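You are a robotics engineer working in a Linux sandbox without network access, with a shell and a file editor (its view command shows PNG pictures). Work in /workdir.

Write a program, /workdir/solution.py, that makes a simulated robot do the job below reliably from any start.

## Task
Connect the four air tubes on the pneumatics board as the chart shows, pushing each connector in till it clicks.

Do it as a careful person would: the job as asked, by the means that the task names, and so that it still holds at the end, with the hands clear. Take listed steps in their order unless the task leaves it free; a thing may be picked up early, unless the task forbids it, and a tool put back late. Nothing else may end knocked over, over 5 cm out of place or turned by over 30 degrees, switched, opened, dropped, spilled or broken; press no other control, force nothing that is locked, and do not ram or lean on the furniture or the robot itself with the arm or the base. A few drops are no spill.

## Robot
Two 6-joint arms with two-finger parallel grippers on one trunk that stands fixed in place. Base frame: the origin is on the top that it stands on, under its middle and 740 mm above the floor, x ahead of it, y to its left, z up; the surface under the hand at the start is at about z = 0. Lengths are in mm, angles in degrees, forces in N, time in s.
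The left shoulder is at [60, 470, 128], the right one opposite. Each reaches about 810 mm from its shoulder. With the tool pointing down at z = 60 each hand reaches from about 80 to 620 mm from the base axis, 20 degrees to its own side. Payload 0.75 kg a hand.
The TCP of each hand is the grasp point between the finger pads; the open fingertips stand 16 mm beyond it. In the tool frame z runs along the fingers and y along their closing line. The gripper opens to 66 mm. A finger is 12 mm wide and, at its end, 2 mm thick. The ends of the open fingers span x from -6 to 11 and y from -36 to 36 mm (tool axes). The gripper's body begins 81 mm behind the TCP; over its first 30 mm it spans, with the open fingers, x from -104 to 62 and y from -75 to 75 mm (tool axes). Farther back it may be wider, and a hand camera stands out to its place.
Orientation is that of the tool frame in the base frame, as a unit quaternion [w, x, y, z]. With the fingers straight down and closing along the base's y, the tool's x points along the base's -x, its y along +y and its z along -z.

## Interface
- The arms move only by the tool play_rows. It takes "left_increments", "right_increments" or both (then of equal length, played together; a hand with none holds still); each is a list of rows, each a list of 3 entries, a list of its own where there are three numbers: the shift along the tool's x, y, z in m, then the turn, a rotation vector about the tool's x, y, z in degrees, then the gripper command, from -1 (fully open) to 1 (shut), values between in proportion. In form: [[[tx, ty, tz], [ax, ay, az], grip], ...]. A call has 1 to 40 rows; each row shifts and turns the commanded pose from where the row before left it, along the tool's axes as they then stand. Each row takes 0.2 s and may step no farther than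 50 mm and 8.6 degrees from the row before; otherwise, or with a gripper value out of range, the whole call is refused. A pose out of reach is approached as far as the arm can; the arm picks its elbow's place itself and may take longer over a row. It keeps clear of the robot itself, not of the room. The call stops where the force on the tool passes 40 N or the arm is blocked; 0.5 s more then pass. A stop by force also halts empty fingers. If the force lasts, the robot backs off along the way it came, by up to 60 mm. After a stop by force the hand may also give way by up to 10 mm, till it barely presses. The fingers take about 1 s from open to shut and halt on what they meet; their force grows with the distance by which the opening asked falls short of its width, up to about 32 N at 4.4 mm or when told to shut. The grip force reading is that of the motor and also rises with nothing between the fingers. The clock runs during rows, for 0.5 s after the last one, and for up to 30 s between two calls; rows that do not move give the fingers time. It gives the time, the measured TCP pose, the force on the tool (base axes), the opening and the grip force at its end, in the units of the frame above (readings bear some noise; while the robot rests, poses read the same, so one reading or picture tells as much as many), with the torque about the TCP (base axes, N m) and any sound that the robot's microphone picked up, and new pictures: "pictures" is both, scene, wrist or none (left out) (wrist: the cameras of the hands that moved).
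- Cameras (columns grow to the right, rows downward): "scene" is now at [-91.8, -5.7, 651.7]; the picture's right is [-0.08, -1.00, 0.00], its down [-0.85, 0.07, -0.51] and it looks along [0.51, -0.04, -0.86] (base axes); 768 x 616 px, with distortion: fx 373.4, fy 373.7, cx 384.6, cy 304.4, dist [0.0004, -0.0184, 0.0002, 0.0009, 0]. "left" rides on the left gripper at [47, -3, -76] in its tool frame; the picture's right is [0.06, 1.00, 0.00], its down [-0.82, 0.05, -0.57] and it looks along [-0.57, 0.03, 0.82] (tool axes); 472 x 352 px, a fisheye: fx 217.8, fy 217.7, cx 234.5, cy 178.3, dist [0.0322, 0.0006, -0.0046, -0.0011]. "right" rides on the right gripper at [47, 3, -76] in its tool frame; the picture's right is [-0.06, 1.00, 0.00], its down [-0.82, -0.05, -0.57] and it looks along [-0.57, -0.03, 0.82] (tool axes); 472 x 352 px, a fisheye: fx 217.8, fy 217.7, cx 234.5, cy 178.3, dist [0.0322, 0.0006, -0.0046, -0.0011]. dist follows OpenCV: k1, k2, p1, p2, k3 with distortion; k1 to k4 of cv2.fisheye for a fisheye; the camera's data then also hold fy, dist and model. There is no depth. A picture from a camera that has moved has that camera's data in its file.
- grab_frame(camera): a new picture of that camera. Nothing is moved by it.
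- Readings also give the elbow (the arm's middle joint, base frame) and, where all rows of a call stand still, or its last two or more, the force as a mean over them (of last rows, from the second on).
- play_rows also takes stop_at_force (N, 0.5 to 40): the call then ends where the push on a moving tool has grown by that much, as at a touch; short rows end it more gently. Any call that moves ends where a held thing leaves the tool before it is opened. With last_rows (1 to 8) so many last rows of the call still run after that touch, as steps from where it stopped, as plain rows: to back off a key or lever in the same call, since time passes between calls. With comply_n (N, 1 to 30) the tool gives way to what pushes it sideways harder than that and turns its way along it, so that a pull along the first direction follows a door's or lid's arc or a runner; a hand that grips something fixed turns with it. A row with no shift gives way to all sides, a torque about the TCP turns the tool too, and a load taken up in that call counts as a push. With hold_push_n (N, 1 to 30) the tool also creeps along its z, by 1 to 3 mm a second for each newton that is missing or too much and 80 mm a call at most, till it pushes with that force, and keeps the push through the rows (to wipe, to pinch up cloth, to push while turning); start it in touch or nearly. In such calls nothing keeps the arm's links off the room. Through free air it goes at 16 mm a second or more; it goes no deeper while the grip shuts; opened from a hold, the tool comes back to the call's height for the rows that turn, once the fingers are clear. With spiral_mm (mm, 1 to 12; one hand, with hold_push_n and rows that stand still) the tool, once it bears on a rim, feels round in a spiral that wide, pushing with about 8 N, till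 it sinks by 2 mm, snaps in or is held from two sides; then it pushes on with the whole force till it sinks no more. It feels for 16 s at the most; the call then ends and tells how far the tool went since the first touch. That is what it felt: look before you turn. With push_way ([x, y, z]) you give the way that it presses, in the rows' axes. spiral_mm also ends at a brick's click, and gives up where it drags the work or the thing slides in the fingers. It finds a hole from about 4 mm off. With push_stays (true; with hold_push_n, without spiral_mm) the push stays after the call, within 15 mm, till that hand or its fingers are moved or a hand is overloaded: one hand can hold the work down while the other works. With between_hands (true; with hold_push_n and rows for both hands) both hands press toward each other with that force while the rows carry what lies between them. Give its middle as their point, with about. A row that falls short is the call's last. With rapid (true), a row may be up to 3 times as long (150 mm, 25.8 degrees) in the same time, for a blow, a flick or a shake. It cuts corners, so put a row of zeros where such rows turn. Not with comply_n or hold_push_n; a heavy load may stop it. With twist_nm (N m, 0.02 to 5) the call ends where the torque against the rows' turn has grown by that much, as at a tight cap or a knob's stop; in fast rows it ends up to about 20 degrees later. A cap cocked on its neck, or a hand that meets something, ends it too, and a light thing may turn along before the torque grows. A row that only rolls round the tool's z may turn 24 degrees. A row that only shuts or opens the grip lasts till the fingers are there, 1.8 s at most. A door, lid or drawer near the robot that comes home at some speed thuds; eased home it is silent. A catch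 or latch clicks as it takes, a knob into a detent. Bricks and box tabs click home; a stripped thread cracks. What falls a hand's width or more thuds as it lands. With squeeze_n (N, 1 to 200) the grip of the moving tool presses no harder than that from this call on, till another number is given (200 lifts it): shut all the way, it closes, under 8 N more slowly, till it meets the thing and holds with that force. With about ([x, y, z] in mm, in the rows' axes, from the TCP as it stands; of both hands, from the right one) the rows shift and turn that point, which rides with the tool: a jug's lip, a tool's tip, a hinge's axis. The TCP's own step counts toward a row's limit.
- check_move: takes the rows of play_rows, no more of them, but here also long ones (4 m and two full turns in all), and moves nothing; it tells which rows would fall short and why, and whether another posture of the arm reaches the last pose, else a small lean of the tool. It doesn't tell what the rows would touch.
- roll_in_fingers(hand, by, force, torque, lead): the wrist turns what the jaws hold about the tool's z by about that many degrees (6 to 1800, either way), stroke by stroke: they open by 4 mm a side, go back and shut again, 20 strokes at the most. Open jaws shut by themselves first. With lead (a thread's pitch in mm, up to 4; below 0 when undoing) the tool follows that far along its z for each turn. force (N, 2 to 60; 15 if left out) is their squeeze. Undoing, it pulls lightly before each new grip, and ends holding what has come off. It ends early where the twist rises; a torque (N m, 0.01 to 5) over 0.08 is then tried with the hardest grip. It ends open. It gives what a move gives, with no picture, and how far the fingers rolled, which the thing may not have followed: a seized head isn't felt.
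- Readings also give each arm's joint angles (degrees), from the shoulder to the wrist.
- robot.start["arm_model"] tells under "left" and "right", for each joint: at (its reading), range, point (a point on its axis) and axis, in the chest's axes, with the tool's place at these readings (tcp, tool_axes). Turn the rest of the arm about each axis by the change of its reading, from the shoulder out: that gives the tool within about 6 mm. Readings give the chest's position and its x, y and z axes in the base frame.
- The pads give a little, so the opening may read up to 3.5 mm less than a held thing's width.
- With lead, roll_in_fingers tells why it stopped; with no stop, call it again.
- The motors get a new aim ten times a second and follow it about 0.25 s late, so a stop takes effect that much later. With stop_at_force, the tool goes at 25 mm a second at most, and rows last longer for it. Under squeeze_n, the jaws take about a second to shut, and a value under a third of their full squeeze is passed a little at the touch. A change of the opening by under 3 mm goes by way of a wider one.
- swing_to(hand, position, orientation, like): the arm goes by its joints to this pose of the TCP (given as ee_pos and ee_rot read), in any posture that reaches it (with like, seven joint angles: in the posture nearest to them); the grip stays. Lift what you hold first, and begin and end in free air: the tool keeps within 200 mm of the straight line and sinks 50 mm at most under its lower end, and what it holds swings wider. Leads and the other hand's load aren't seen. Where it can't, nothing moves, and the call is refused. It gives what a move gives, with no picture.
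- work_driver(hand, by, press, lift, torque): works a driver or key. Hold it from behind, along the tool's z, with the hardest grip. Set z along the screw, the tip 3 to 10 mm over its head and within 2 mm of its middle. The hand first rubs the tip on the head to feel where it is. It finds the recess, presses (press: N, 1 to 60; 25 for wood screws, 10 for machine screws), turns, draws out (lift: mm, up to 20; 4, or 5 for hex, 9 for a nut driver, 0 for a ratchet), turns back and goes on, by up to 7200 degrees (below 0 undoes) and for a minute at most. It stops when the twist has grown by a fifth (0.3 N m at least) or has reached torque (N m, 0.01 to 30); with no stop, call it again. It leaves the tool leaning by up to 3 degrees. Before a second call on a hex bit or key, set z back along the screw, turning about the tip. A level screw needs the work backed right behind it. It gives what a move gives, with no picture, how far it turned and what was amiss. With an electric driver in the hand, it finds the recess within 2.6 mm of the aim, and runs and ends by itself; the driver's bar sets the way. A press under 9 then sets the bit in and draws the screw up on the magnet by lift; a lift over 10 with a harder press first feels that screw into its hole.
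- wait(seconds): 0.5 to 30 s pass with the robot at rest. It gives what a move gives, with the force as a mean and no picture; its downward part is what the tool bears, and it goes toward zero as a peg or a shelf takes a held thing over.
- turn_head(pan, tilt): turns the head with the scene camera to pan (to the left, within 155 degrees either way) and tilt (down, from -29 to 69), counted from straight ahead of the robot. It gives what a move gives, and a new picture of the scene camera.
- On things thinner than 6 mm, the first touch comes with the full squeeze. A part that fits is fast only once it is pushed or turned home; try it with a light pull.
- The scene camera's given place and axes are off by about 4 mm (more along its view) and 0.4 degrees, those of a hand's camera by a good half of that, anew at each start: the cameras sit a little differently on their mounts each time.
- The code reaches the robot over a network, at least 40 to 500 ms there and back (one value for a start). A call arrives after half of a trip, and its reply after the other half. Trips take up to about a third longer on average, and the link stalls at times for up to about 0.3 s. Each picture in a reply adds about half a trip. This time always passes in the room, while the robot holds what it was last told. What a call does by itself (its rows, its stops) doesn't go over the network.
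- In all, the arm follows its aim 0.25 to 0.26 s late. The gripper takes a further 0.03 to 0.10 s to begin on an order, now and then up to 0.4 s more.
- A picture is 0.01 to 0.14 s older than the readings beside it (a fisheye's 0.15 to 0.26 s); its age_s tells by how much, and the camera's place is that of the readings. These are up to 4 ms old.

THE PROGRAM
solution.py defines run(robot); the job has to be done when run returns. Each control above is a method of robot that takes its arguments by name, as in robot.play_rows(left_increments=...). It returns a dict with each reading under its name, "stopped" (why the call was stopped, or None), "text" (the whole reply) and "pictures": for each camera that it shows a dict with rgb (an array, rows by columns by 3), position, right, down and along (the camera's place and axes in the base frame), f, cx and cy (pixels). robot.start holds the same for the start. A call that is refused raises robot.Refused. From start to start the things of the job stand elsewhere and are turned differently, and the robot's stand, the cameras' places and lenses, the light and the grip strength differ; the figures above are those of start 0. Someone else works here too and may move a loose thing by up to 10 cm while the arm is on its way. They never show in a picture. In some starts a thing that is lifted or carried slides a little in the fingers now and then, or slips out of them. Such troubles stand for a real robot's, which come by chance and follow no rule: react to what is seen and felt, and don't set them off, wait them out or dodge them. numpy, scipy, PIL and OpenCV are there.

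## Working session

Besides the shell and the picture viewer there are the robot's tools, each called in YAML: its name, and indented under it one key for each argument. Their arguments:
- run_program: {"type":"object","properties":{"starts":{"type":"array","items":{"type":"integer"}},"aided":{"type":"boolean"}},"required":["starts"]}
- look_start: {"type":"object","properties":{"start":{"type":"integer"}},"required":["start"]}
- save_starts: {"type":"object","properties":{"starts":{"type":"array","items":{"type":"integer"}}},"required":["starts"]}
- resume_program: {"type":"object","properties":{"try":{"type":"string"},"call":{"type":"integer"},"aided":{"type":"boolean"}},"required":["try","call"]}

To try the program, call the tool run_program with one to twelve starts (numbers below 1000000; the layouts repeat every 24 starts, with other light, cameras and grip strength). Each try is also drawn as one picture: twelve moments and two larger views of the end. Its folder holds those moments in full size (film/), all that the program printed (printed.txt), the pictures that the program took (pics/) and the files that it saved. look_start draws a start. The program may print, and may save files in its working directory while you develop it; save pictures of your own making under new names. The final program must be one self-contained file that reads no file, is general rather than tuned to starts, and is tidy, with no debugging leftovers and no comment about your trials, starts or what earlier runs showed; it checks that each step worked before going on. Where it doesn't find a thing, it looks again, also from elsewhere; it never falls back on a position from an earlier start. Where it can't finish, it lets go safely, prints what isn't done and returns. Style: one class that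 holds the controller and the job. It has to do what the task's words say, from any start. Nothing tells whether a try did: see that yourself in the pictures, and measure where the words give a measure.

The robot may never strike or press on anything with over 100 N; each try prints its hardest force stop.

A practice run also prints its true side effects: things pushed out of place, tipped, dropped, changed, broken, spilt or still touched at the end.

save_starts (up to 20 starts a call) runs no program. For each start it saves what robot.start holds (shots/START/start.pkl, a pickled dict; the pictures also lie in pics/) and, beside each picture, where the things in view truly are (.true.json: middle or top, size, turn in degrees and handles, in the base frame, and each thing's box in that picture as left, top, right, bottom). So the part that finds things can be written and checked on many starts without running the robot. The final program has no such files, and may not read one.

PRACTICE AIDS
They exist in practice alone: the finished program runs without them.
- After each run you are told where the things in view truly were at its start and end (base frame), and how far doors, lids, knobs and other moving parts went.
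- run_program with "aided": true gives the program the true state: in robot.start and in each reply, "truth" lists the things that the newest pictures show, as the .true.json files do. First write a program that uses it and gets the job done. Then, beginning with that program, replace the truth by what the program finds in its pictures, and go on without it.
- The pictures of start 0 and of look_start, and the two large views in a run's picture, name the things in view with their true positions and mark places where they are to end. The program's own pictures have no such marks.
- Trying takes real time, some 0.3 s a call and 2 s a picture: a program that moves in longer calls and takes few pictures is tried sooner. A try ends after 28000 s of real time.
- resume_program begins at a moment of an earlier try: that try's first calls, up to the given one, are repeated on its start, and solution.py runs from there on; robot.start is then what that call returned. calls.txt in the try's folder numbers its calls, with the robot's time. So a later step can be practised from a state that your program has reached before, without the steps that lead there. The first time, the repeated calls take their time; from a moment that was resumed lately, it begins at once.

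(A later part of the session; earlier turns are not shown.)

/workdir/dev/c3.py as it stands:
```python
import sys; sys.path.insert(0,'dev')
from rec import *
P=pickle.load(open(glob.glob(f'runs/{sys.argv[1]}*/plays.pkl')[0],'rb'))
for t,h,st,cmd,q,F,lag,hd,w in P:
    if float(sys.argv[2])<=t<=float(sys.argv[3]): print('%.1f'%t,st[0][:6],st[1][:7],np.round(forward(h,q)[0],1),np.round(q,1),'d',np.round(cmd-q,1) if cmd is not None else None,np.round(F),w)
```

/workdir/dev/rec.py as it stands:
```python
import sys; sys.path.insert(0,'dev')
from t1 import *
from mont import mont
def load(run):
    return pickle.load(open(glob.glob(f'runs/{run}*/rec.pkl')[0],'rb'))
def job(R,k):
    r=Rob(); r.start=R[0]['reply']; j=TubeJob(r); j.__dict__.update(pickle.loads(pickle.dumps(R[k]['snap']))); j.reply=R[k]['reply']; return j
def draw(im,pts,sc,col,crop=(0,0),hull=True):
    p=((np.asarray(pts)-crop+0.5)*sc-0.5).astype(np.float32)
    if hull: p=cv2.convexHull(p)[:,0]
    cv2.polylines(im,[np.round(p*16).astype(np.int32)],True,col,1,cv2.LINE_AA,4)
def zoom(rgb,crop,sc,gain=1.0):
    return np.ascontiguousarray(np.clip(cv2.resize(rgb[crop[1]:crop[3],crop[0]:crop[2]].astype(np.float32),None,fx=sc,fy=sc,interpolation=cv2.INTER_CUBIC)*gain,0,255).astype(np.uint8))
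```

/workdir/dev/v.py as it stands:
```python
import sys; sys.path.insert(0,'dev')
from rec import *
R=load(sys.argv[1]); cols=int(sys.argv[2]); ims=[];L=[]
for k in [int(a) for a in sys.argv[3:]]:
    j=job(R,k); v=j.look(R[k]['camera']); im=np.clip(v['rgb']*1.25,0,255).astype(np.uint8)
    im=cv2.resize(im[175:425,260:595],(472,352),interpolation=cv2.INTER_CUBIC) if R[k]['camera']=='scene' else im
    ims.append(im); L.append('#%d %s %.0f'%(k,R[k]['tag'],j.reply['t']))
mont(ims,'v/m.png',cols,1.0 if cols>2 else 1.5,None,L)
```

run_program:
  starts: [12,22,19,0]
  aided: true

```text
start 12: the program ran to its end; ended at 1149 s after 838 calls; force stops 0; side effects: none; picture: runs/015_start12/film.png
truly, at the start (base frame, mm): yellow air tube middle [238.0, -171.0, 3.0]; yellow connector middle [339.0, -177.0, 7.0], turned -113.0 degrees; yellow connector middle [332.0, -232.0, 7.0], turned -110.0 degrees; blue air tube middle [199.0, 65.0, 3.0]; blue connector middle [304.0, 48.0, 7.0], turned -114.0 degrees; blue connector middle [282.0, -2.0, 7.0], turned -114.0 degrees; black air tube middle [175.0, -299.0, 3.0]; black connector middle [282.0, -293.0, 7.0], turned -101.0 degrees; black connector middle [271.0, -345.0, 7.0], turned -101.0 degrees; red air tube middle [204.0, -57.0, 5.0]; red connector middle [302.0, -45.0, 9.0], turned 104.0 degrees; red connector middle [304.0, -71.0, 7.0], turned 75.0 degrees; exhaust silencer middle [420.0, 334.0, 32.0], turned -90.0 degrees; valve terminal leaflet middle [587.0, 570.0, 133.0], turned -90.0 degrees; solenoid coil middle [341.0, 352.0, 14.0], turned -90.0 degrees; exhaust silencer middle [420.0, 282.0, 32.0], turned -90.0 degrees
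truly, at the end (base frame, mm): yellow air tube middle [314.0, 66.0, 23.0]; yellow connector middle [415.0, 105.0, 42.0], turned -90.0 degrees; yellow connector middle [415.0, 25.0, 42.0], turned -90.0 degrees; blue air tube middle [315.0, -60.0, 24.0]; blue connector middle [415.0, -20.0, 42.0], turned -90.0 degrees; blue connector middle [415.0, -110.0, 42.0], turned -90.0 degrees; black air tube middle [316.0, -216.0, 23.0]; black connector middle [415.0, -155.0, 42.0], turned -90.0 degrees; black connector middle [415.0, -280.0, 42.0], turned -90.0 degrees; red air tube middle [348.0, -291.0, 43.0]; red connector middle [414.0, -380.0, 42.0], turned 90.0 degrees; red connector middle [414.0, -200.0, 42.0], turned -93.0 degrees; exhaust silencer middle [420.0, 334.0, 32.0], turned -90.0 degrees; valve terminal leaflet middle [587.0, 570.0, 133.0], turned -90.0 degrees; solenoid coil middle [341.0, 352.0, 14.0], turned -90.0 degrees; exhaust silencer middle [420.0, 282.0, 32.0], turned -90.0 degrees
[  83.5 s] blue connector clicked into port 1
[ 144.6 s] blue connector clicked into port P2
[ 188.5 s] yellow connector laid down where it is better to take
[ 248.1 s] yellow connector laid down where it is better to take
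[ 289.2 s] yellow connector laid down where it is better to take
[ 389.9 s] yellow connector clicked into port G
[ 419.5 s] the left arm stopped: stopped in row 6 (left hand): the force on the tool changed by as much as was asked; the commanded pose now lies on the row's line, as far along as the tool got
[ 422.0 s] the left arm stopped: stopped in row 3 (left hand): the force on the tool changed by as much as was asked; the commanded pose now lies on the row's line, as far along as the tool got
[ 638.5 s] yellow connector clicked into port P1
[ 645.8 s] the black connector is not where it was seen
[ 715.4 s] black connector clicked into port 4
[ 774.5 s] black connector clicked into port A
[ 814.5 s] red connector laid down where it is better to take
[ 874.4 s] blue connector clicked into port 1
[ 935.4 s] blue connector clicked into port P2
[ 972.4 s] red connector laid down where it is better to take
[1046.9 s] red connector clicked into port B
[1086.7 s] red connector laid down where it is better to take
[1146.0 s] red connector clicked into port 2
All four tubes are connected.

start 22: the program ran to its end; ended at 874 s after 662 calls; force stops 0; side effects: none; picture: runs/015_start22/film.png
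truly, at the start (base frame, mm): yellow air tube middle [168.0, -221.0, 3.0]; yellow connector middle [237.0, -138.0, 7.0], turned -52.0 degrees; yellow connector middle [267.0, -183.0, 7.0], turned -55.0 degrees; blue air tube middle [220.0, 144.0, 3.0]; blue connector middle [327.0, 142.0, 7.0], turned -106.0 degrees; blue connector middle [312.0, 90.0, 7.0], turned -106.0 degrees; black air tube middle [118.0, -290.0, 4.0]; black connector middle [222.0, -260.0, 7.0], turned -83.0 degrees; black connector middle [221.0, -313.0, 7.0], turned -90.0 degrees; red air tube middle [216.0, -33.0, 3.0]; red connector middle [323.0, -28.0, 7.0], turned -102.0 degrees; red connector middle [311.0, -81.0, 7.0], turned -102.0 degrees; valve terminal leaflet middle [537.0, 570.0, 133.0], turned -90.0 degrees; exhaust silencer middle [370.0, 334.0, 32.0], turned -90.0 degrees; solenoid coil middle [291.0, 352.0, 14.0], turned -90.0 degrees; exhaust silencer middle [370.0, 282.0, 32.0], turned -90.0 degrees
truly, at the end (base frame, mm): yellow air tube middle [284.0, 32.0, 28.0]; yellow connector middle [364.0, 105.0, 42.0], turned -89.0 degrees; yellow connector middle [363.0, 25.0, 42.0], turned -89.0 degrees; blue air tube middle [273.0, -42.0, 30.0]; blue connector middle [364.0, -20.0, 42.0], turned -92.0 degrees; blue connector middle [365.0, -110.0, 42.0], turned -90.0 degrees; black air tube middle [266.0, -216.0, 25.0]; black connector middle [365.0, -155.0, 42.0], turned -90.0 degrees; black connector middle [364.0, -280.0, 42.0], turned -90.0 degrees; red air tube middle [270.0, -289.0, 22.0]; red connector middle [364.0, -200.0, 42.0], turned -89.0 degrees; red connector middle [361.0, -380.0, 42.0], turned -91.0 degrees; valve terminal leaflet middle [537.0,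 570.0, 133.0], turned -90.0 degrees; exhaust silencer middle [370.0, 334.0, 32.0], turned -90.0 degrees; solenoid coil middle [291.0, 352.0, 14.0], turned -90.0 degrees; exhaust silencer middle [370.0, 282.0, 32.0], turned -90.0 degrees
[  58.4 s] yellow connector laid down where it is better to take
[ 119.2 s] yellow connector clicked into port G
[ 181.3 s] yellow connector clicked into port P1
[ 188.6 s] the black connector is not where it was seen
[ 249.7 s] black connector clicked into port 4
[ 302.1 s] black connector clicked into port A
[ 336.4 s] red connector laid down where it is better to take
[ 396.1 s] the right arm stopped: stopped in row 2 (right hand): the held thing left the tool; the commanded pose is now the measured one
[ 416.9 s] the red connector is not seen plainly
[ 493.1 s] red connector clicked into port 2
[ 528.8 s] blue connector laid down where it is better to take
[ 552.9 s] the right arm stopped: stopped in row 3 (right hand): the force on the tool changed by as much as was asked; the commanded pose now lies on the row's line, as far along as the tool got
[ 628.8 s] blue connector clicked into port 1
[ 669.1 s] the fingers did not get round the connector
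[ 686.0 s] the blue connector is not seen plainly
[ 738.6 s] blue connector laid down where it is better to take
[ 862.5 s] blue connector clicked into port P2
[ 865.5 s] no loose connector is seen within reach
[ 867.2 s] no loose connector is seen within reach
[ 869.0 s] no loose connector is seen within reach
[ 870.8 s] no loose connector is seen within reach
[ 872.6 s] no loose connector is seen within reach
Not done: red at B

start 19: the program ran to its end; ended at 944 s after 672 calls; force stops 0; side effects: none; picture: runs/015_start19/film.png
truly, at the start (base frame, mm): yellow air tube middle [295.0, -216.0, 3.0]; yellow connector middle [398.0, -188.0, 7.0], turned -89.0 degrees; yellow connector middle [399.0, -242.0, 7.0], turned -89.0 degrees; blue air tube middle [313.0, 98.0, 3.0]; blue connector middle [420.0, 94.0, 7.0], turned -107.0 degrees; blue connector middle [404.0, 42.0, 7.0], turned -107.0 degrees; black air tube middle [317.0, -393.0, 3.0]; black connector middle [411.0, -343.0, 7.0], turned -77.0 degrees; black connector middle [423.0, -395.0, 7.0], turned -77.0 degrees; red air tube middle [321.0, -34.0, 3.0]; red connector middle [426.0, -53.0, 7.0], turned -115.0 degrees; red connector middle [404.0, -102.0, 7.0], turned -115.0 degrees; seal plate middle [270.0, 458.0, 12.0], turned -90.0 degrees; seal plate middle [270.0, 520.0, 12.0], turned -90.0 degrees; seal plate middle [270.0, 396.0, 12.0], turned -90.0 degrees; valve terminal leaflet middle [636.0, 520.0, 133.0], turned -90.0 degrees
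truly, at the end (base frame, mm): yellow air tube middle [393.0, -137.0, 45.0]; yellow connector middle [456.0, -151.0, 10.0], turned 115.0 degrees; yellow connector middle [464.0, -25.0, 42.0], turned 92.0 degrees; blue air tube middle [364.0, -116.0, 22.0]; blue connector middle [463.0, -70.0, 42.0], turned -90.0 degrees; blue connector middle [464.0, -160.0, 42.0], turned -90.0 degrees; black air tube middle [390.0, -225.0, 37.0]; black connector middle [465.0, -205.0, 42.0], turned -90.0 degrees; black connector middle [464.0, -330.0, 42.0], turned -91.0 degrees; red air tube middle [395.0, -299.0, 42.0]; red connector middle [463.0, -250.0, 42.0], turned -90.0 degrees; red connector middle [464.0, -430.0, 42.0], turned -91.0 degrees; seal plate middle [270.0, 458.0, 12.0], turned -90.0 degrees; seal plate middle [270.0, 520.0, 12.0], turned -90.0 degrees; seal plate middle [270.0, 396.0, 12.0], turned -90.0 degrees; seal rest middle [270.0, 520.0, 5.0], turned -90.0 degrees
 laid down where it is better to take
[ 124.8 s] black connector clicked into port 4
[ 176.5 s] black connector clicked into port A
[ 242.0 s] red connector clicked into port B
[ 277.8 s] red connector laid down where it is better to take
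[ 357.4 s] red connector clicked into port 2
[ 393.1 s] blue connector laid down where it is better to take
[ 417.8 s] the right arm stopped: stopped in row 6 (right hand): the force on the tool changed by as much as was asked; the commanded pose now lies on the row's line, as far along as the tool got
[ 419.8 s] the right arm stopped: stopped in row 2 (right hand): the force on the tool changed by as much as was asked; the commanded pose now lies on the row's line, as far along as the tool got
[ 449.6 s] the right arm stopped: stopped in row 6 (right hand): the force on the tool changed by as much as was asked; the commanded pose now lies on the row's line, as far along as the tool got
[ 451.4 s] the right arm stopped: stopped in row 2 (right hand): the force on the tool changed by as much as was asked; the commanded pose now lies on the row's line, as far along as the tool got
[ 479.7 s] the right arm stopped: stopped in row 6 (right hand): the force on the tool changed by as much as was asked; the commanded pose now lies on the row's line, as far along as the tool got
[ 558.6 s] blue connector clicked into port 1
[ 642.4 s] blue connector clicked into port P2
[ 672.2 s] the right arm stopped: stopped in row 13 (right hand): the force on the tool changed by as much as was asked; the commanded pose now lies on the row's line, as far along as the tool got
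[ 675.9 s] the right arm stopped: stopped in row 4 (right hand): the force on the tool changed by as much as was asked; the commanded pose now lies on the row's line, as far along as the tool got
[ 731.3 s] the right fingers do not hold the connector (opening 9.0)
[ 764.1 s] the right arm stopped: stopped in row 11 (right hand): the force on the tool changed by as much as was asked; the commanded pose now lies on the row's line, as far along as the tool got
[ 820.4 s] yellow connector laid down where it is better to take
[ 884.4 s] yellow connector clicked into port P1
[ 892.1 s] the yellow connector is not where it was seen
[ 903.6 s] the yellow connector is not where it was seen
[ 914.9 s] the yellow connector is not where it was seen
[ 926.1 s] the yellow connector is not where it was seen
[ 937.4 s] the yellow connector is not where it was seen
Not done: yellow at G

start 0: the program ran to its end; ended at 623 s after 420 calls; force stops 0; side effects: none; picture: runs/015_start0/film.png
truly, at the start (base frame, mm): yellow air tube middle [196.0, -210.0, 3.0]; yellow connector middle [296.0, -172.0, 7.0], turned -84.0 degrees; yellow connector middle [302.0, -226.0, 7.0], turned -85.0 degrees; blue air tube middle [252.0, 51.0, 3.0]; blue connector middle [349.0, 95.0, 7.0], turned -80.0 degrees; blue connector middle [358.0, 42.0, 7.0], turned -80.0 degrees; black air tube middle [294.0, -242.0, 3.0]; black connector middle [371.0, -168.0, 7.0], turned -61.0 degrees; black connector middle [397.0, -216.0, 7.0], turned -61.0 degrees; red air tube middle [242.0, -85.0, 3.0]; red connector middle [327.0, -21.0, 7.0], turned -68.0 degrees; red connector middle [348.0, -71.0, 7.0], turned -68.0 degrees; exhaust silencer middle [420.0, 334.0, 32.0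], turned -90.0 degrees; valve terminal leaflet middle [587.0, 570.0, 133.0], turned -90.0 degrees; solenoid coil middle [341.0, 352.0, 14.0], turned -90.0 degrees; exhaust silencer middle [420.0, 282.0, 32.0], turned -90.0 degrees
truly, at the end (base frame, mm): yellow air tube middle [314.0, 65.0, 23.0]; yellow connector middle [415.0, 105.0, 42.0], turned -90.0 degrees; yellow connector middle [414.0, 25.0, 42.0], turned -91.0 degrees; blue air tube middle [333.0, -110.0, 42.0]; blue connector middle [413.0, -20.0, 42.0], turned -89.0 degrees; blue connector middle [415.0, -110.0, 42.0], turned -90.0 degrees; black air tube middle [316.0, -217.0, 22.0]; black connector middle [415.0, -155.0, 42.0], turned -90.0 degrees; black connector middle [413.0, -280.0, 42.0], turned -90.0 degrees; red air tube middle [341.0, -259.0, 42.0]; red connector middle [414.0, -380.0, 42.0], turned -90.0 degrees; red connector middle [415.0, -200.0, 42.0], turned -90.0 degrees; exhaust silencer middle [420.0, 334.0, 32.0], turned -90.0 degrees; valve terminal leaflet middle [587.0, 570.0, 133.0], turned -90.0 degrees; solenoid coil middle [341.0, 352.0, 14.0], turned -90.0 degrees; exhaust silencer middle [420.0, 282.0, 32.0], turned -90.0 degrees
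[  88.2 s] blue connector clicked into port 1
[ 151.3 s] blue connector clicked into port P2
[ 197.5 s] yellow connector laid down where it is better to take
[ 267.1 s] yellow connector clicked into port G
[ 338.0 s] yellow connector clicked into port P1
[ 395.1 s] black connector clicked into port 4
[ 449.6 s] black connector clicked into port A
[ 512.6 s] red connector clicked into port 2
[ 548.9 s] red connector laid down where it is better to take
[ 620.8 s] red connector clicked into port B
All four tubes are connected.
```

```bash
cd /workdir; cat > dev/l.sh <<'E'
#!/bin/bash
# l.sh run from to [pattern]
awk -v a=$2 -v b=$3 '$1>=a && $1<=b' runs/$1*/out.txt | grep -E "${4:-.}" | sed -E 's/ +/ /g; s/\[ /[/g; s/ \]/]/g; s/; the commanded.*//; s/the force on the tool changed by as much as was asked/SNAG/' | cut -c1-${W:-210}
E
chmod +x dev/l.sh; dev/l.sh 015_start12 144 1149 "PLAN|NOTE|crowd|spot|seated|heard|touch|carried"
```

```text
 144.6 NOTE blue connector clicked into port P2
 147.6 #20 PLAN yellow [336.3 -173.8] yaw -21 sc 0.96 clut 0.07 ('G', 'right', 30.0, True)
 161.2 touch [-0.1 -1.6 0.2] 6 [-3.8 -3.5 7.2]
 161.2 crowding 0.000
 162.8 spot [259.3 -21.5 6.5]
 174.5 carried F [-1.2 -7.2 -0.6] w 11.5
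 183.6 touch [1.5 0. 0.1] 8 [-1.1 0.5 8.8]
 188.5 NOTE yellow connector laid down where it is better to take
 191.4 #24 PLAN yellow [264.2 -18.5] yaw 20 sc 0.96 clut 0.31 ('G', 'left', 30.0, False)
 208.8 touch [1.1 -0.3 -4.3] 8 [-1.1 2.6 6.5]
 226.5 touch [-0.3 -0.4 -4.1] 17 [-0.2 -2.2 5.9]
 226.5 crowding 0.000
 228.3 spot [239.3 -6.5 6.5]
 233.0 carried F [3. -14.9 -3.6] w 11.4
 243.2 touch [1.3 -0.4 0.4] 10 [-0.1 -6.7 8.5]
 248.1 NOTE yellow connector laid down where it is better to take
 252.0 #29 PLAN yellow [250.8 3.3] yaw 29 sc 0.98 clut 0.07 ('G', 'left', 30.0, False)
 269.7 touch [0.3 -0.8 -4.3] 9 [1.3 -4.2 6.2]
 269.7 crowding 0.000
 271.3 spot [239.3 8.5 6.5]
 275.5 carried F [2.4 -12.8 -3.4] w 11.4
 284.2 touch [1. 0.2 1.5] 9 [0.1 -7.7 8.4]
 289.2 NOTE yellow connector laid down where it is better to take
 293.1 #33 PLAN yellow [251.2 17.] yaw 24 sc 0.96 clut 0.01 ('G', 'left', 30.0, False)
 310.8 touch [1.8 -0.6 -4.2] 9 [2. -2.9 5.7]
 326.7 touch [0.3 0.1 -3.8] 15 [-2.3 3.7 8.]
 326.7 crowding 0.000
 339.7 carried F [4.8 -12.8 -1.7] w 11.5
 380.5 heard snap
 389.9 NOTE yellow connector clicked into port G
 393.2 seated P2 0.57
 393.2 #43 PLAN yellow [271.7 -132.2] yaw -73 sc 0.98 clut 0.01 ('P1', 'left', 30.0, False)
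 412.9 touch [-0.5 -0.2 -3.2] 11 [-5.3 11.8 8.2]
 412.9 crowding 0.000
 419.5 carried F [-4.9 17. -2.4] w 10.8
 419.5 NOTE the left arm stopped: stopped in row 6 (left hand): SNAG
 419.5 spot [256.6 -8.6 6.5]
 422.0 carried F [-5.3 17.2 -2.] w 10.8
 422.0 NOTE the left arm stopped: stopped in row 3 (left hand): SNAG
 430.2 seated P2 0.59
 430.2 #47 PLAN yellow [289.7 -108.2] yaw -88 sc 0.98 clut 0.55 ('P1', 'left', 30.0, False)
 446.0 touch [-0.9 0.3 -2.8] 6 [-7.3 16.8 7.]
 446.0 crowding 0.000
 458.1 carried F [-2.4 10.1 -0.4] w 11.4
 628.0 heard snap
 638.5 NOTE yellow connector clicked into port P1
 642.1 seated P2 0.56
 642.1 #61 PLAN black [278.2 -291.5] yaw -9 sc 1.00 clut 0.00 ('4', 'right', 30.0, False)
 645.8 NOTE the black connector is not where it was seen
 652.2 seated P2 0.58
 652.2 #63 PLAN black [278.1 -291.4] yaw -9 sc 0.99 clut 0.00 ('4', 'right', 30.0, False)
 667.5 touch [0.7 0.9 0.3] 8 [-3.4 1.5 14.]
 667.5 crowding 0.000
 680.1 carried F [-6.2 -6.7 -0.4] w 11.5
 706.5 heard snap
 715.4 NOTE black connector clicked into port 4
 717.9 seated P2 0.57
 717.9 #69 PLAN black [275.5 -337.6] yaw -79 sc 0.97 clut 0.00 ('A', 'right', 30.0, False)
 732.8 touch [0.3 -0.1 0.4] 7 [-0.3 -0.3 9.1]
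 732.8 crowding 0.000
 742.8 carried F [3.1 5.1 -1.7] w 10.7
 766.4 heard snap
 774.5 NOTE black connector clicked into port A
 776.6 seated P2 0.55
 776.6 #75 PLAN red [299.4 -44.6] yaw 15 sc 0.99 clut 0.94 ('B', 'right', 30.0, False)
 793.9 touch [-0.4 1.2 0.1] 10 [-1.3 -0.2 8.5]
 793.9 crowding 0.111
 795.6 spot [255.5 -22.3 6.5]
 800.9 carried F [1.6 -11.1 1.5] w 11.0
 805.7 heard pop
 808.3 heard pop
 809.4 touch [-22. 10. -0.7] 8 [-2.7 -10.6 13.6]
 814.5 NOTE red connector laid down where it is better to take
 817.5 seated P2 0.00
 817.5 seated 1 0.00
 817.5 #79 PLAN blue [350.1 -55.] yaw -12 sc 0.99 clut 0.06 ('1', 'right', 30.0, False)
 832.9 touch [-1.2 -0.4 0.] 8 [-5.9 -8.6 9.8]
 832.9 crowding 0.008
 841.8 carried F [4.4 9.8 -2.6] w 10.9
 865.0 heard snap
 874.4 NOTE blue connector clicked into port 1
 877.1 seated 1 0.59
 877.1 seated G 0.60
 877.1 #85 PLAN blue [347.8 7.9] yaw 18 sc 0.99 clut 0.40 ('P2', 'right', 30.0, False)
 892.5 touch [1. 1.7 -0.3] 8 [-0.8 0.3 6.4]
 892.5 crowding 0.015
 900.2 carried F [-4.9 -10.8 -0.4] w 10.6
 924.9 heard snap
 935.4 NOTE blue connector clicked into port P2
 938.5 seated P2 0.55
 938.5 seated 1 0.59
 938.5 #91 PLAN red [242.5 -62.8] yaw 0 sc 0.75 clut 0.81 ('B', 'right', 30.0, False)
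 952.5 touch [1. 1. 3.6] 6 [1.8 6.5 8.8]
 952.5 crowding 0.021
 954.1 spot [235.5 -22.3 6.5]
 958.7 carried F [-2.5 -8. 0.4] w 11.0
 967.4 touch [0.7 0.5 -3.8] 9 [-0.3 -0.7 8.1]
 972.4 NOTE red connector laid down where it is better to take
 975.4 seated P2 0.56
 975.4 #95 PLAN red [242.2 -17.5] yaw 1 sc 0.99 clut 0.67 ('B', 'right', 30.0, False)
 990.9 touch [0.3 1.6 -0.] 8 [1.4 7.8 7.1]
 990.9 crowding 0.013
1012.2 carried F [6.9 5.4 -0.9] w 11.2
1038.8 heard snap
1046.9 NOTE red connector clicked into port B
1049.0 seated P2 0.55
1049.0 #101 PLAN red [273.6 -281.8] yaw 107 sc 0.94 clut 0.34 ('2', 'right', 30.0, False)
1064.2 touch [0. -0. 1.5] 8 [-2.3 -6.6 17.3]
1064.2 crowding 0.099
1065.8 spot [297. -216.7 6.5]
1071.8 carried F [-1.2 -7. -0.2] w 11.2
1081.7 touch [0.8 1.4 -0.1] 10 [0. -1.6 10.1]
1086.7 NOTE red connector laid down where it is better to take
1088.9 seated P2 0.56
1088.9 #105 PLAN red [300.6 -211.8] yaw 36 sc 1.00 clut 0.37 ('2', 'right', 22.0, False)
1101.7 touch [-0.1 0.6 -0.3] 6 [-2.3 -2.6 10.4]
1101.7 crowding 0.015
1110.6 carried F [-5.6 -6.4 -0.3] w 11.4
1137.2 heard snap
1146.0 NOTE red connector clicked into port 2
1148.3 seated P2 0.56
```

```bash
cd /workdir && dev/l.sh 015_start12 1 25; dev/l.sh 015_start12 191 392 "again|held|ring|insert|pull"; dev/l.sh 015_start12 440 640 "again|held|ring|insert|pull"; python dev/v.py 015_start12 4 24 27 43 46 47 51 61 62 75 77 78 79
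```

```text
 8.9 mount left [-3. -2.4 -0.3]
 8.9 rail left 6 7 [423.8 103. 0.1] [-0.7 0.3 0.3 -0.6 0.3 -0.5] [0.8 0.9 0.8]
 8.9 rail left 3 4 [422.9 103.5 -0.] [-1. 0. 0.2 1.5 0.6 -2.] [-1. 0.8 1.6]
 8.9 rail left 3 3 [420.8 104.1 0.] [-1.2 -0. -0. 1.7 0.6 -2.4] [1.9 0.2 0.5]
 21.8 mount right [-0.2 -1.4 1.3]
 21.8 rail right 7 7 [420.6 103.6 -0.] [0.3 0.2 0.1 -1.4 -0. -4.3] [-0.6 0.2 -0.1]
 21.8 rail right 6 7 [420.4 103.5 -0.] [0.2 0.1 0.1 -1.2 -0. -4.5] [-1.2 0.4 0.1]
 21.8 rail right 4 4 [420.3 103.5 -0.] [0.2 0. 0.1 -1.2 0. -4.5] [-1.2 0.6 0.1]
 21.8 rail right 2 2 [420.4 103.5 -0.] [0.2 0.1 0.1 -1.2 0. -4.5] [-0.9 0.4 0.4]
 199.9 #26 again2 [258.3 -24.2 6.9] [1.8 0. -2.6] yaw 19->18 p0 sc 0.88 cov 0.00 TRUE[4.9 5. 0.1] y18 t86
 208.8 #27 again1 [255.5 -24.8 6.9] [-2.8 -0.5 0.] yaw 18->18 p0 sc 0.75 cov 0.00 TRUE[7.7 5.5 0.1] y18 t86
 226.5 #28 again1 [256.1 -24.2 6.9] [0.6 0.6 0.] yaw 18->18 p0 sc 0.74 cov 0.00 TRUE[7.1 4.9 0.1] y18 t86
 260.5 #31 again2 [245.4 -3.7 7.5] [2.1 0.6 -4.] yaw 28->27 p0 sc 0.83 cov 0.00 TRUE[4.1 6.8 -0.5] y27 t87
 269.7 #32 again1 [241.7 -4.5 7.5] [-3.7 -0.8 0.] yaw 27->28 p0 sc 0.72 cov 0.00 TRUE[7.8 7.6 -0.5] y27 t87
 301.3 #35 again2 [245.9 10.6 6.] [1. 0.1 -1.5] yaw 24->24 p2 sc 0.91 cov 0.00 TRUE[4.4 5.7 1.] y24 t90
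 310.8 #36 again1 [243.5 10.2 6.] [-2.4 -0.4 0.] yaw 24->24 p2 sc 0.75 cov 0.00 TRUE[6.9 6.1 1.] y24 t90
 326.7 #37 again1 [244.1 10.6 6.] [0.6 0.4 0.] yaw 24->23 p2 sc 0.80 cov 0.00 TRUE[6.2 5.8 1.] y24 t90
 341.7 #38 ring [-0. -0.5 -1.] tip-ring [-34. 0.4 6.6]
 341.7 #38 held [-1.2 0. 11.1] -> [-1.4 -0. 11.2] tilt 28->28 sc 0.78 w 11.5 t89 TRUE[8.4 1.9 -1.3] y0 t88
 343.6 #39 ring [0. 0.7 0.2] tip-ring [-15.8 -1.3 1.2]
 355.0 insert roll 0.0 False False 
 355.0 #40 ring [-0. -0.5 3.8] tip-ring [0.3 -2.1 -2.6]
 360.0 #41 ring [-0. -0.2 -0.8] tip-ring [-32.1 0.8 -5.1]
 360.0 #41 held [-1.4 -0. 11.2] -> [-1.4 -0.1 11.3] tilt 28->28 sc 0.78 w 11.5 t90 TRUE[9.1 1.4 -1.2] y0 t88
 361.8 #42 ring [0. 0.2 0.8] tip-ring [-14.7 -0.3 3.2]
 380.5 insert roll 0.0 True True -6.5(6) -5.2(6) -3.6(7)[-0.3,-0.4] -1.8(7) 0.3(5) 0.9(5) 1.1(8)[-0.2,-0.1] 2.7(7) 2.7(7) 4.3(9) 4.8(11)[0.5,-1.1] 8.1(10) 8.5(14) 9.6(15) 10.3(19)[0.6,-0.6] 13.7(18)
 384.2 pull True 14.1(4)[0.5,-1.1] 14.3(-11)
 446.0 #50 again1 [286.5 -117.1 3.6] [0.7 -1.9 0.] yaw -80->-78 p-5 sc 0.67 cov 0.00 TRUE[-1.2 6. 3.4] y-84 t75
 459.9 #51 ring [-0. 1. -2.2] tip-ring [-35.2 -4.6 2.6]
 459.9 #51 held [-2. 0. 15.4] -> [-1.5 0.2 15.8] tilt 35->37 sc 0.59 w 11.4 t91 TRUE[-4. 1.2 5.3] y-2 t81
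 461.7 #52 ring [0. -0.5 1.] tip-ring [-13.6 0.6 -1.4]
 484.5 insert roll 0.0 True False -5.5(0) -3.8(5) -2.7(6) -0.8(3)[-2.2,1.2] 0.4(4) 2.1(1) 3.4(7) 4.6(7)[-0.3,-0.0] 4.6(7) 9.2(6) 11.3(10) 12.0(10)[1.4,-1.0] 12.7(9) 14.2(12) 14.9(14) 15.8(13)[1.0,-0.8] 16.3(18)
 495.8 #53 ring [-0. 0.5 -0.5] tip-ring [-30.6 2.1 -6.1]
 495.8 #53 held [-1.5 0.2 15.8] -> [-0.9 0.3 16.1] tilt 37->37 sc 0.66 w 11.4 t90 TRUE[-4.1 0.6 5.4] y-1 t83
 497.7 #54 ring [0. -0.5 0.8] tip-ring [-15.1 -0.7 1.3]
 522.1 insert roll 0.0 True False -5.9(5) -3.7(4)[-0.5,-0.5] -2.7(3) -0.3(5) 0.3(6) 2.1(6)[0.5,1.2] 3.1(6) 5.5(6) 5.5(6) 7.7(10)[1.5,0.4] 7.7(13) 7.8(14) 7.8(15) 7.8(18)[1.2,0.6] 7.9(20) 7.9(23) 13.0(17) 15.9(2
 532.6 #55 ring [0. 0. -0.8] tip-ring [-31.3 0.5 -0.8]
 532.6 #55 held [-0.9 0.3 16.1] -> [-1. 0.4 16.1] tilt 37->38 sc 0.63 w 11.4 t91 TRUE[-3.9 1.9 5.5] y-2 t83
 534.4 #56 ring [-0. 0.2 0.5] tip-ring [-14.9 -2.1 4.6]
 559.0 insert roll 0.0 True False -5.5(5) -4.2(6)[0.0,0.8] -1.5(6) 0.1(6) 1.9(6) 2.5(4)[-0.3,-0.1] 4.2(5) 4.2(5) 9.7(6) 11.8(10)[1.1,-1.8] 12.7(12) 14.6(12) 15.1(14) 15.6(16)[1.2,-1.9] 16.3(19) 16.7(19) 17.2(21
 570.0 #57 ring [0. -0.2 -0.8] tip-ring [-32.3 3.1 -5.6]
 570.0 #57 held [-1. 0.4 16.1] -> [-1.1 0.4 16.2] tilt 38->39 sc 0.67 w 11.4 t90 TRUE[-3.9 1.4 5.5] y-2 t84
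 571.8 #58 ring [-0. 0.2 1.] tip-ring [-16.2 -4. 5.1]
 594.4 insert roll 0.0 True False -6.1(3) -6.0(4) -4.4(6)[-0.4,0.5] -2.1(3) -0.7(4) 0.3(4) 1.6(6)[0.6,-1.3] 3.9(5) 5.3(2) 5.3(2) 8.0(11)[-0.2,0.2] 8.0(15) 8.1(17) 8.1(19) 8.1(19)[-1.0,-0.4] 8.1(20) 8.1(26) 8.0(
 602.4 #59 ring [-0. 0.2 -1.] tip-ring [-31.3 3.6 -2.5]
 602.4 #59 held [-1.1 0.4 16.2] -> [-1.1 0.5 16.2] tilt 39->39 sc 0.68 w 11.3 t90 TRUE[-3.9 1. 5.7] y-1 t85
 604.2 #60 ring [0. -0.2 1.] tip-ring [-15.3 -1. 4.2]
 628.0 insert roll 0.0 True True -5.6(4) -4.0(5)[0.3,-0.1] -2.7(5) -1.0(6) 0.9(6) 2.7(4)[0.1,0.8] 3.1(4) 5.1(6) 5.1(6) 11.5(4)[1.4,-0.7] 12.0(11) 15.1(10) 15.5(15) 16.2(15)[1.2,-0.6] 16.6(20) 16.9(22) 17.6(23) 
 632.9 pull True 21.7(10)[1.0,-3.6] 21.8(-8)
```

View /workdir/v/m.png

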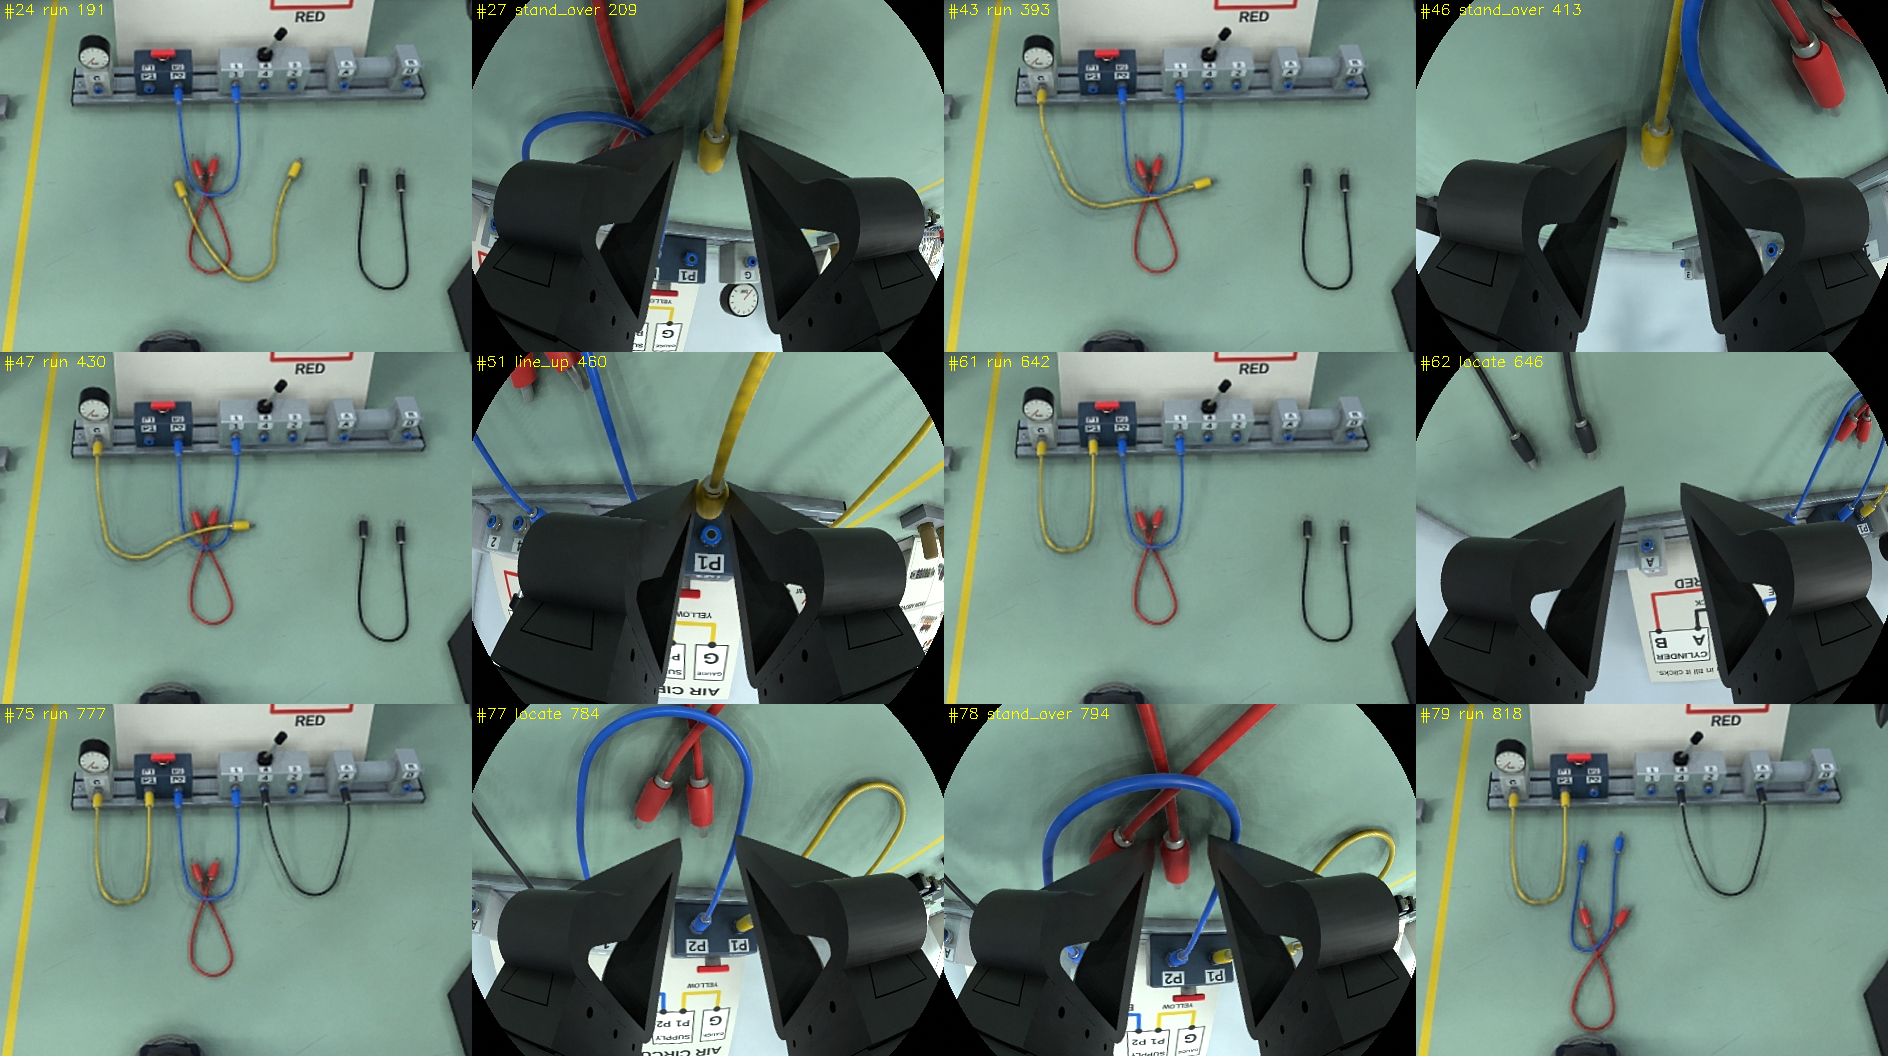

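```bash
cd /workdir && W=170 dev/l.sh 015_start22 181 870 "PLAN|NOTE|crowd|spot|heard|carried|seated.* 0\.[0-4]" | grep -v "crowding 0.00"; dev/l.sh 015_start22 360 400 "held|ring|insert|pull"; grep -o "#[0-9]* PLAN" runs/015_start22/out.txt | tr -d '#A-Z\n'
```

```text
 181.3 NOTE yellow connector clicked into port P1
 184.7 #23 PLAN black [213.1 -314.1] yaw 0 sc 0.99 clut 0.00 ('A', 'right', -5.0, False)
 188.6 NOTE the black connector is not where it was seen
 194.8 #25 PLAN black [212.3 -259.9] yaw 1 sc 0.99 clut 0.00 ('4', 'right', 6.0, False)
 219.3 carried F [-5.9 -6.4 -2.1] w 11.7
 240.4 heard snap
 249.7 NOTE black connector clicked into port 4
 252.1 #31 PLAN black [222.4 -309.1] yaw -71 sc 0.99 clut 0.00 ('A', 'right', 30.0, False)
 273.5 carried F [3.7 6.8 -1.2] w 11.1
 293.6 heard snap
 302.1 NOTE black connector clicked into port A
 304.1 #37 PLAN red [303.6 -82.] yaw -7 sc 0.99 clut 0.53 ('B', 'right', 30.0, False)
 317.8 crowding 0.125
 319.5 spot [288.6 -108.5 6.5]
 323.9 carried F [2.4 10.8 -4.] w 11.6
 336.4 NOTE red connector laid down where it is better to take
 339.0 #41 PLAN red [288.4 -110.1] yaw -9 sc 0.90 clut 0.30 ('B', 'right', 22.0, False)
 369.4 carried F [4.5 3.7 1.] w 11.8
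 396.1 NOTE the right arm stopped: stopped in row 2 (right hand): the held thing left the tool
 402.8 #47 PLAN red [269.5 -167.] yaw 67 sc 0.59 clut 0.98 ('2', 'right', 30.0, False)
 416.9 NOTE the red connector is not seen plainly
 424.8 #51 PLAN red [274.2 -168.8] yaw 66 sc 0.69 clut 0.93 ('2', 'right', 30.0, False)
 455.2 crowding 0.025
 463.0 carried F [-2.6 -6.9 0.2] w 11.0
 484.4 heard snap
 493.1 NOTE red connector clicked into port 2
 495.3 #59 PLAN blue [305.3 90.] yaw -15 sc 0.96 clut 0.62 ('1', 'left', 30.0, True)
 510.0 crowding 0.074
 511.5 spot [287.3 56.5 6.5]
 516.3 carried F [-1.7 11.1 0.7] w 11.5
 528.8 NOTE blue connector laid down where it is better to take
 532.1 #63 PLAN blue [291.2 51.2] yaw -12 sc 0.96 clut 0.23 ('1', 'right', 30.0, False)
 552.9 carried F [1.5 7.8 1.2] w 11.7
 552.9 NOTE the right arm stopped: stopped in row 3 (right hand): SNAG
 552.9 spot [267.7 -3.6 6.5]
 558.2 carried F [2.7 13.3 -3.6] w 11.7
 574.9 #67 PLAN blue [267.2 -6.4] yaw -28 sc 0.97 clut 0.37 ('1', 'right', 30.0, False)
 588.3 crowding 0.011
 599.0 carried F [2.6 10.6 -1.9] w 12.1
 620.3 heard snap
 628.8 NOTE blue connector clicked into port 1
 631.4 #73 PLAN blue [322. 116.9] yaw 46 sc 0.74 clut 0.74 ('P2', 'right', 38.0, False)
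 669.1 NOTE the fingers did not get round the connector
 676.8 #79 PLAN blue [326.1 109.1] yaw 52 sc 0.79 clut 0.90 ('P2', 'right', 38.0, False)
 686.0 NOTE the blue connector is not seen plainly
 694.2 #83 PLAN blue [322.6 121.3] yaw 55 sc 0.68 clut 0.49 ('P2', 'right', 38.0, False)
 712.7 spot [287.7 -3.5 6.5]
 723.3 carried F [1.5 6.1 -2.8] w 10.9
 738.6 NOTE blue connector laid down where it is better to take
 741.8 #87 PLAN blue [285.3 -7.6] yaw -27 sc 0.77 clut 0.47 ('P2', 'right', 30.0, False)
 757.5 crowding 0.011
 764.6 carried F [4.1 13.3 -2.1] w 11.8
 852.2 heard snap
 862.5 NOTE blue connector clicked into port P2
 865.5 NOTE no loose connector is seen within reach
 867.2 NOTE no loose connector is seen within reach
 869.0 NOTE no loose connector is seen within reach
 371.2 #45 ring [0. -0.7 3.8] tip-ring [-36.3 -0.3 -4.4]
 371.2 #45 held [0.4 -0. 12.9] -> [0.3 -0.1 13.] tilt 20->20 sc 0.81 w 11.8 t90 TRUE[-2.4 -2. -2.3] y0 t88
 373.2 #46 ring [-0. 0.7 0.8] tip-ring [-14.2 0.3 -0.9]
 396.1 NOTE the right arm stopped: stopped in row 2 (right hand): the held thing left the tool
7 11 17 23 25 31 37 41 47 51 59 63 67 73 79 83 87 
```

```bash
cd /workdir && python dev/c3.py 015_start22 384 403; python dev/v.py 015_start22 4 7 23 24 37 47 50 59 73 76 83 87 99; python - <<'E'
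import pickle
R=pickle.load(open('/workdir/runs/015_start22/rec.pkl','rb')); print(len(R))
E
```

```text
384.3 creep insert [ 342.8 -383.8   52.4] [ 14.4 -11.6 142.    7.5  29.8   9.2] d [-0.6  0.1 -0.3  0.2 -0.8 -0.4] [-8. -1.  1.] 11.8
385.1 insert insert [ 342.9 -383.8   52.6] [ 14.4 -11.6 141.9   7.6  30.    9. ] d [-1.  -0.1 -0.5  0.5 -0.9 -0.7] [-10.   2.  -4.] 11.8
385.9 insert insert [ 343.1 -383.8   52.8] [ 14.1 -11.6 141.9   8.3  30.    8. ] d [-0.9 -0.2 -0.8 -0.3 -1.1  0.2] [-11.   2.  -3.] 11.8
386.6 insert insert [ 343.3 -383.8   52.9] [ 14.1 -11.6 141.8   8.3  30.    8. ] d [-1.1 -0.2 -1.  -0.3 -1.2  0.2] [-12.   0.  -4.] 11.8
387.4 insert insert [ 345.9 -384.2   54.4] [ 14.  -11.5 141.5   8.2  29.8   8. ] d [-1.1 -0.2 -1.  -0.2 -1.3  0.2] [-9.  2. -4.] 11.8
388.3 insert insert [ 346.3 -384.1   54.5] [ 14.  -11.4 141.4   8.2  30.    7.9] d [-1.2  0.1 -1.4 -0.1 -1.2  0.1] [-19.  -1.  -4.] 11.8
389.1 insert insert [ 346.8 -384.1   54.7] [ 14.  -11.3 141.1   7.9  30.3   8.5] d [-1.5 -0.1 -1.5  0.1 -1.6 -0.5] [-20.  -1.  -6.] 11.8
389.9 insert insert [ 347.1 -384.1   55. ] [ 13.9 -11.2 141.    8.1  30.5   8.3] d [-1.6 -0.1 -1.7 -0.1 -1.9 -0.3] [-24.   1.  -3.] 11.8
390.7 insert insert [ 347.4 -384.    55.1] [ 13.9 -11.2 140.9   8.2  30.5   8.2] d [-1.7 -0.2 -1.9 -0.3 -2.  -0.2] [-23.   0.  -6.] 11.8
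391.6 insert insert [ 348.2 -384.1   55.3] [ 13.9 -11.1 140.7   7.9  30.7   8.2] d [-1.9 -0.4 -2.  -0.  -2.3 -0.2] [-27.  -0.  -5.] 11.8
392.4 insert insert [ 348.7 -383.9   55.4] [ 13.9 -11.  140.6   8.   30.7   8.2] d [-2.1 -0.4 -2.3 -0.1 -2.4 -0.3] [-30.  -1.  -4.] 11.9
393.2 insert insert [ 350.2 -384.2   56. ] [ 13.9 -10.8 140.3   7.8  30.7   8.2] d [-2.3 -0.4 -2.4  0.1 -2.6 -0.3] [-28.  -0.  -5.] 11.8
394.0 insert insert [ 351.8 -384.    56.6] [ 13.8 -10.7 140.    7.7  30.8   8.2] d [-2.3 -0.4 -2.4  0.2 -2.5 -0.4] [-28.  -1.  -6.] 11.9
394.8 insert insert [ 355.8 -384.6   58.5] [ 13.6 -10.5 139.4   7.6  30.7   8.3] d [-2.2 -0.4 -2.1  0.3 -2.4 -0.6] [-24.   2.  -7.] 11.8
396.1 insert insert [ 373.1 -387.9   69.7] [ 12.3 -10.3 137.5   8.   29.7   7.5] d [-0.  -0.   0.   0.1 -0.   0.1] [2. 0. 2.] 0.1
396.9 move let_go [ 373.  -387.5   69.7] [ 12.3 -10.3 137.5   8.2  29.7   7.1] d [-0.2 -0.1  0.3  0.3 -0.2 -0.6] [4. 1. 0.] 0.1
399.1 set_op let_go [ 372.8 -386.5   69.7] [ 12.4 -10.3 137.5   8.2  29.6   7.1] d [-0.4 -0.1  0.3  0.3 -0.1 -0.6] [0. 0. 1.] 25.2
401.1 move let_go [ 363.3 -390.4  122.3] [ 12.1 -18.3 133.1   6.2  42.2   8.9] d [-0.4 -0.5 -0.5  0.2 -0.  -0.2] [ 0. -0. -5.] 25.2
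402.8 move park [ 364.1 -384.   267.7] [15.7 -7.2 90.7  0.1 97.6 15.1] d [ 0.4  0.5 -0.6  0.  -0.   0.5] [-6. -3. -5.] 25.2
102
```

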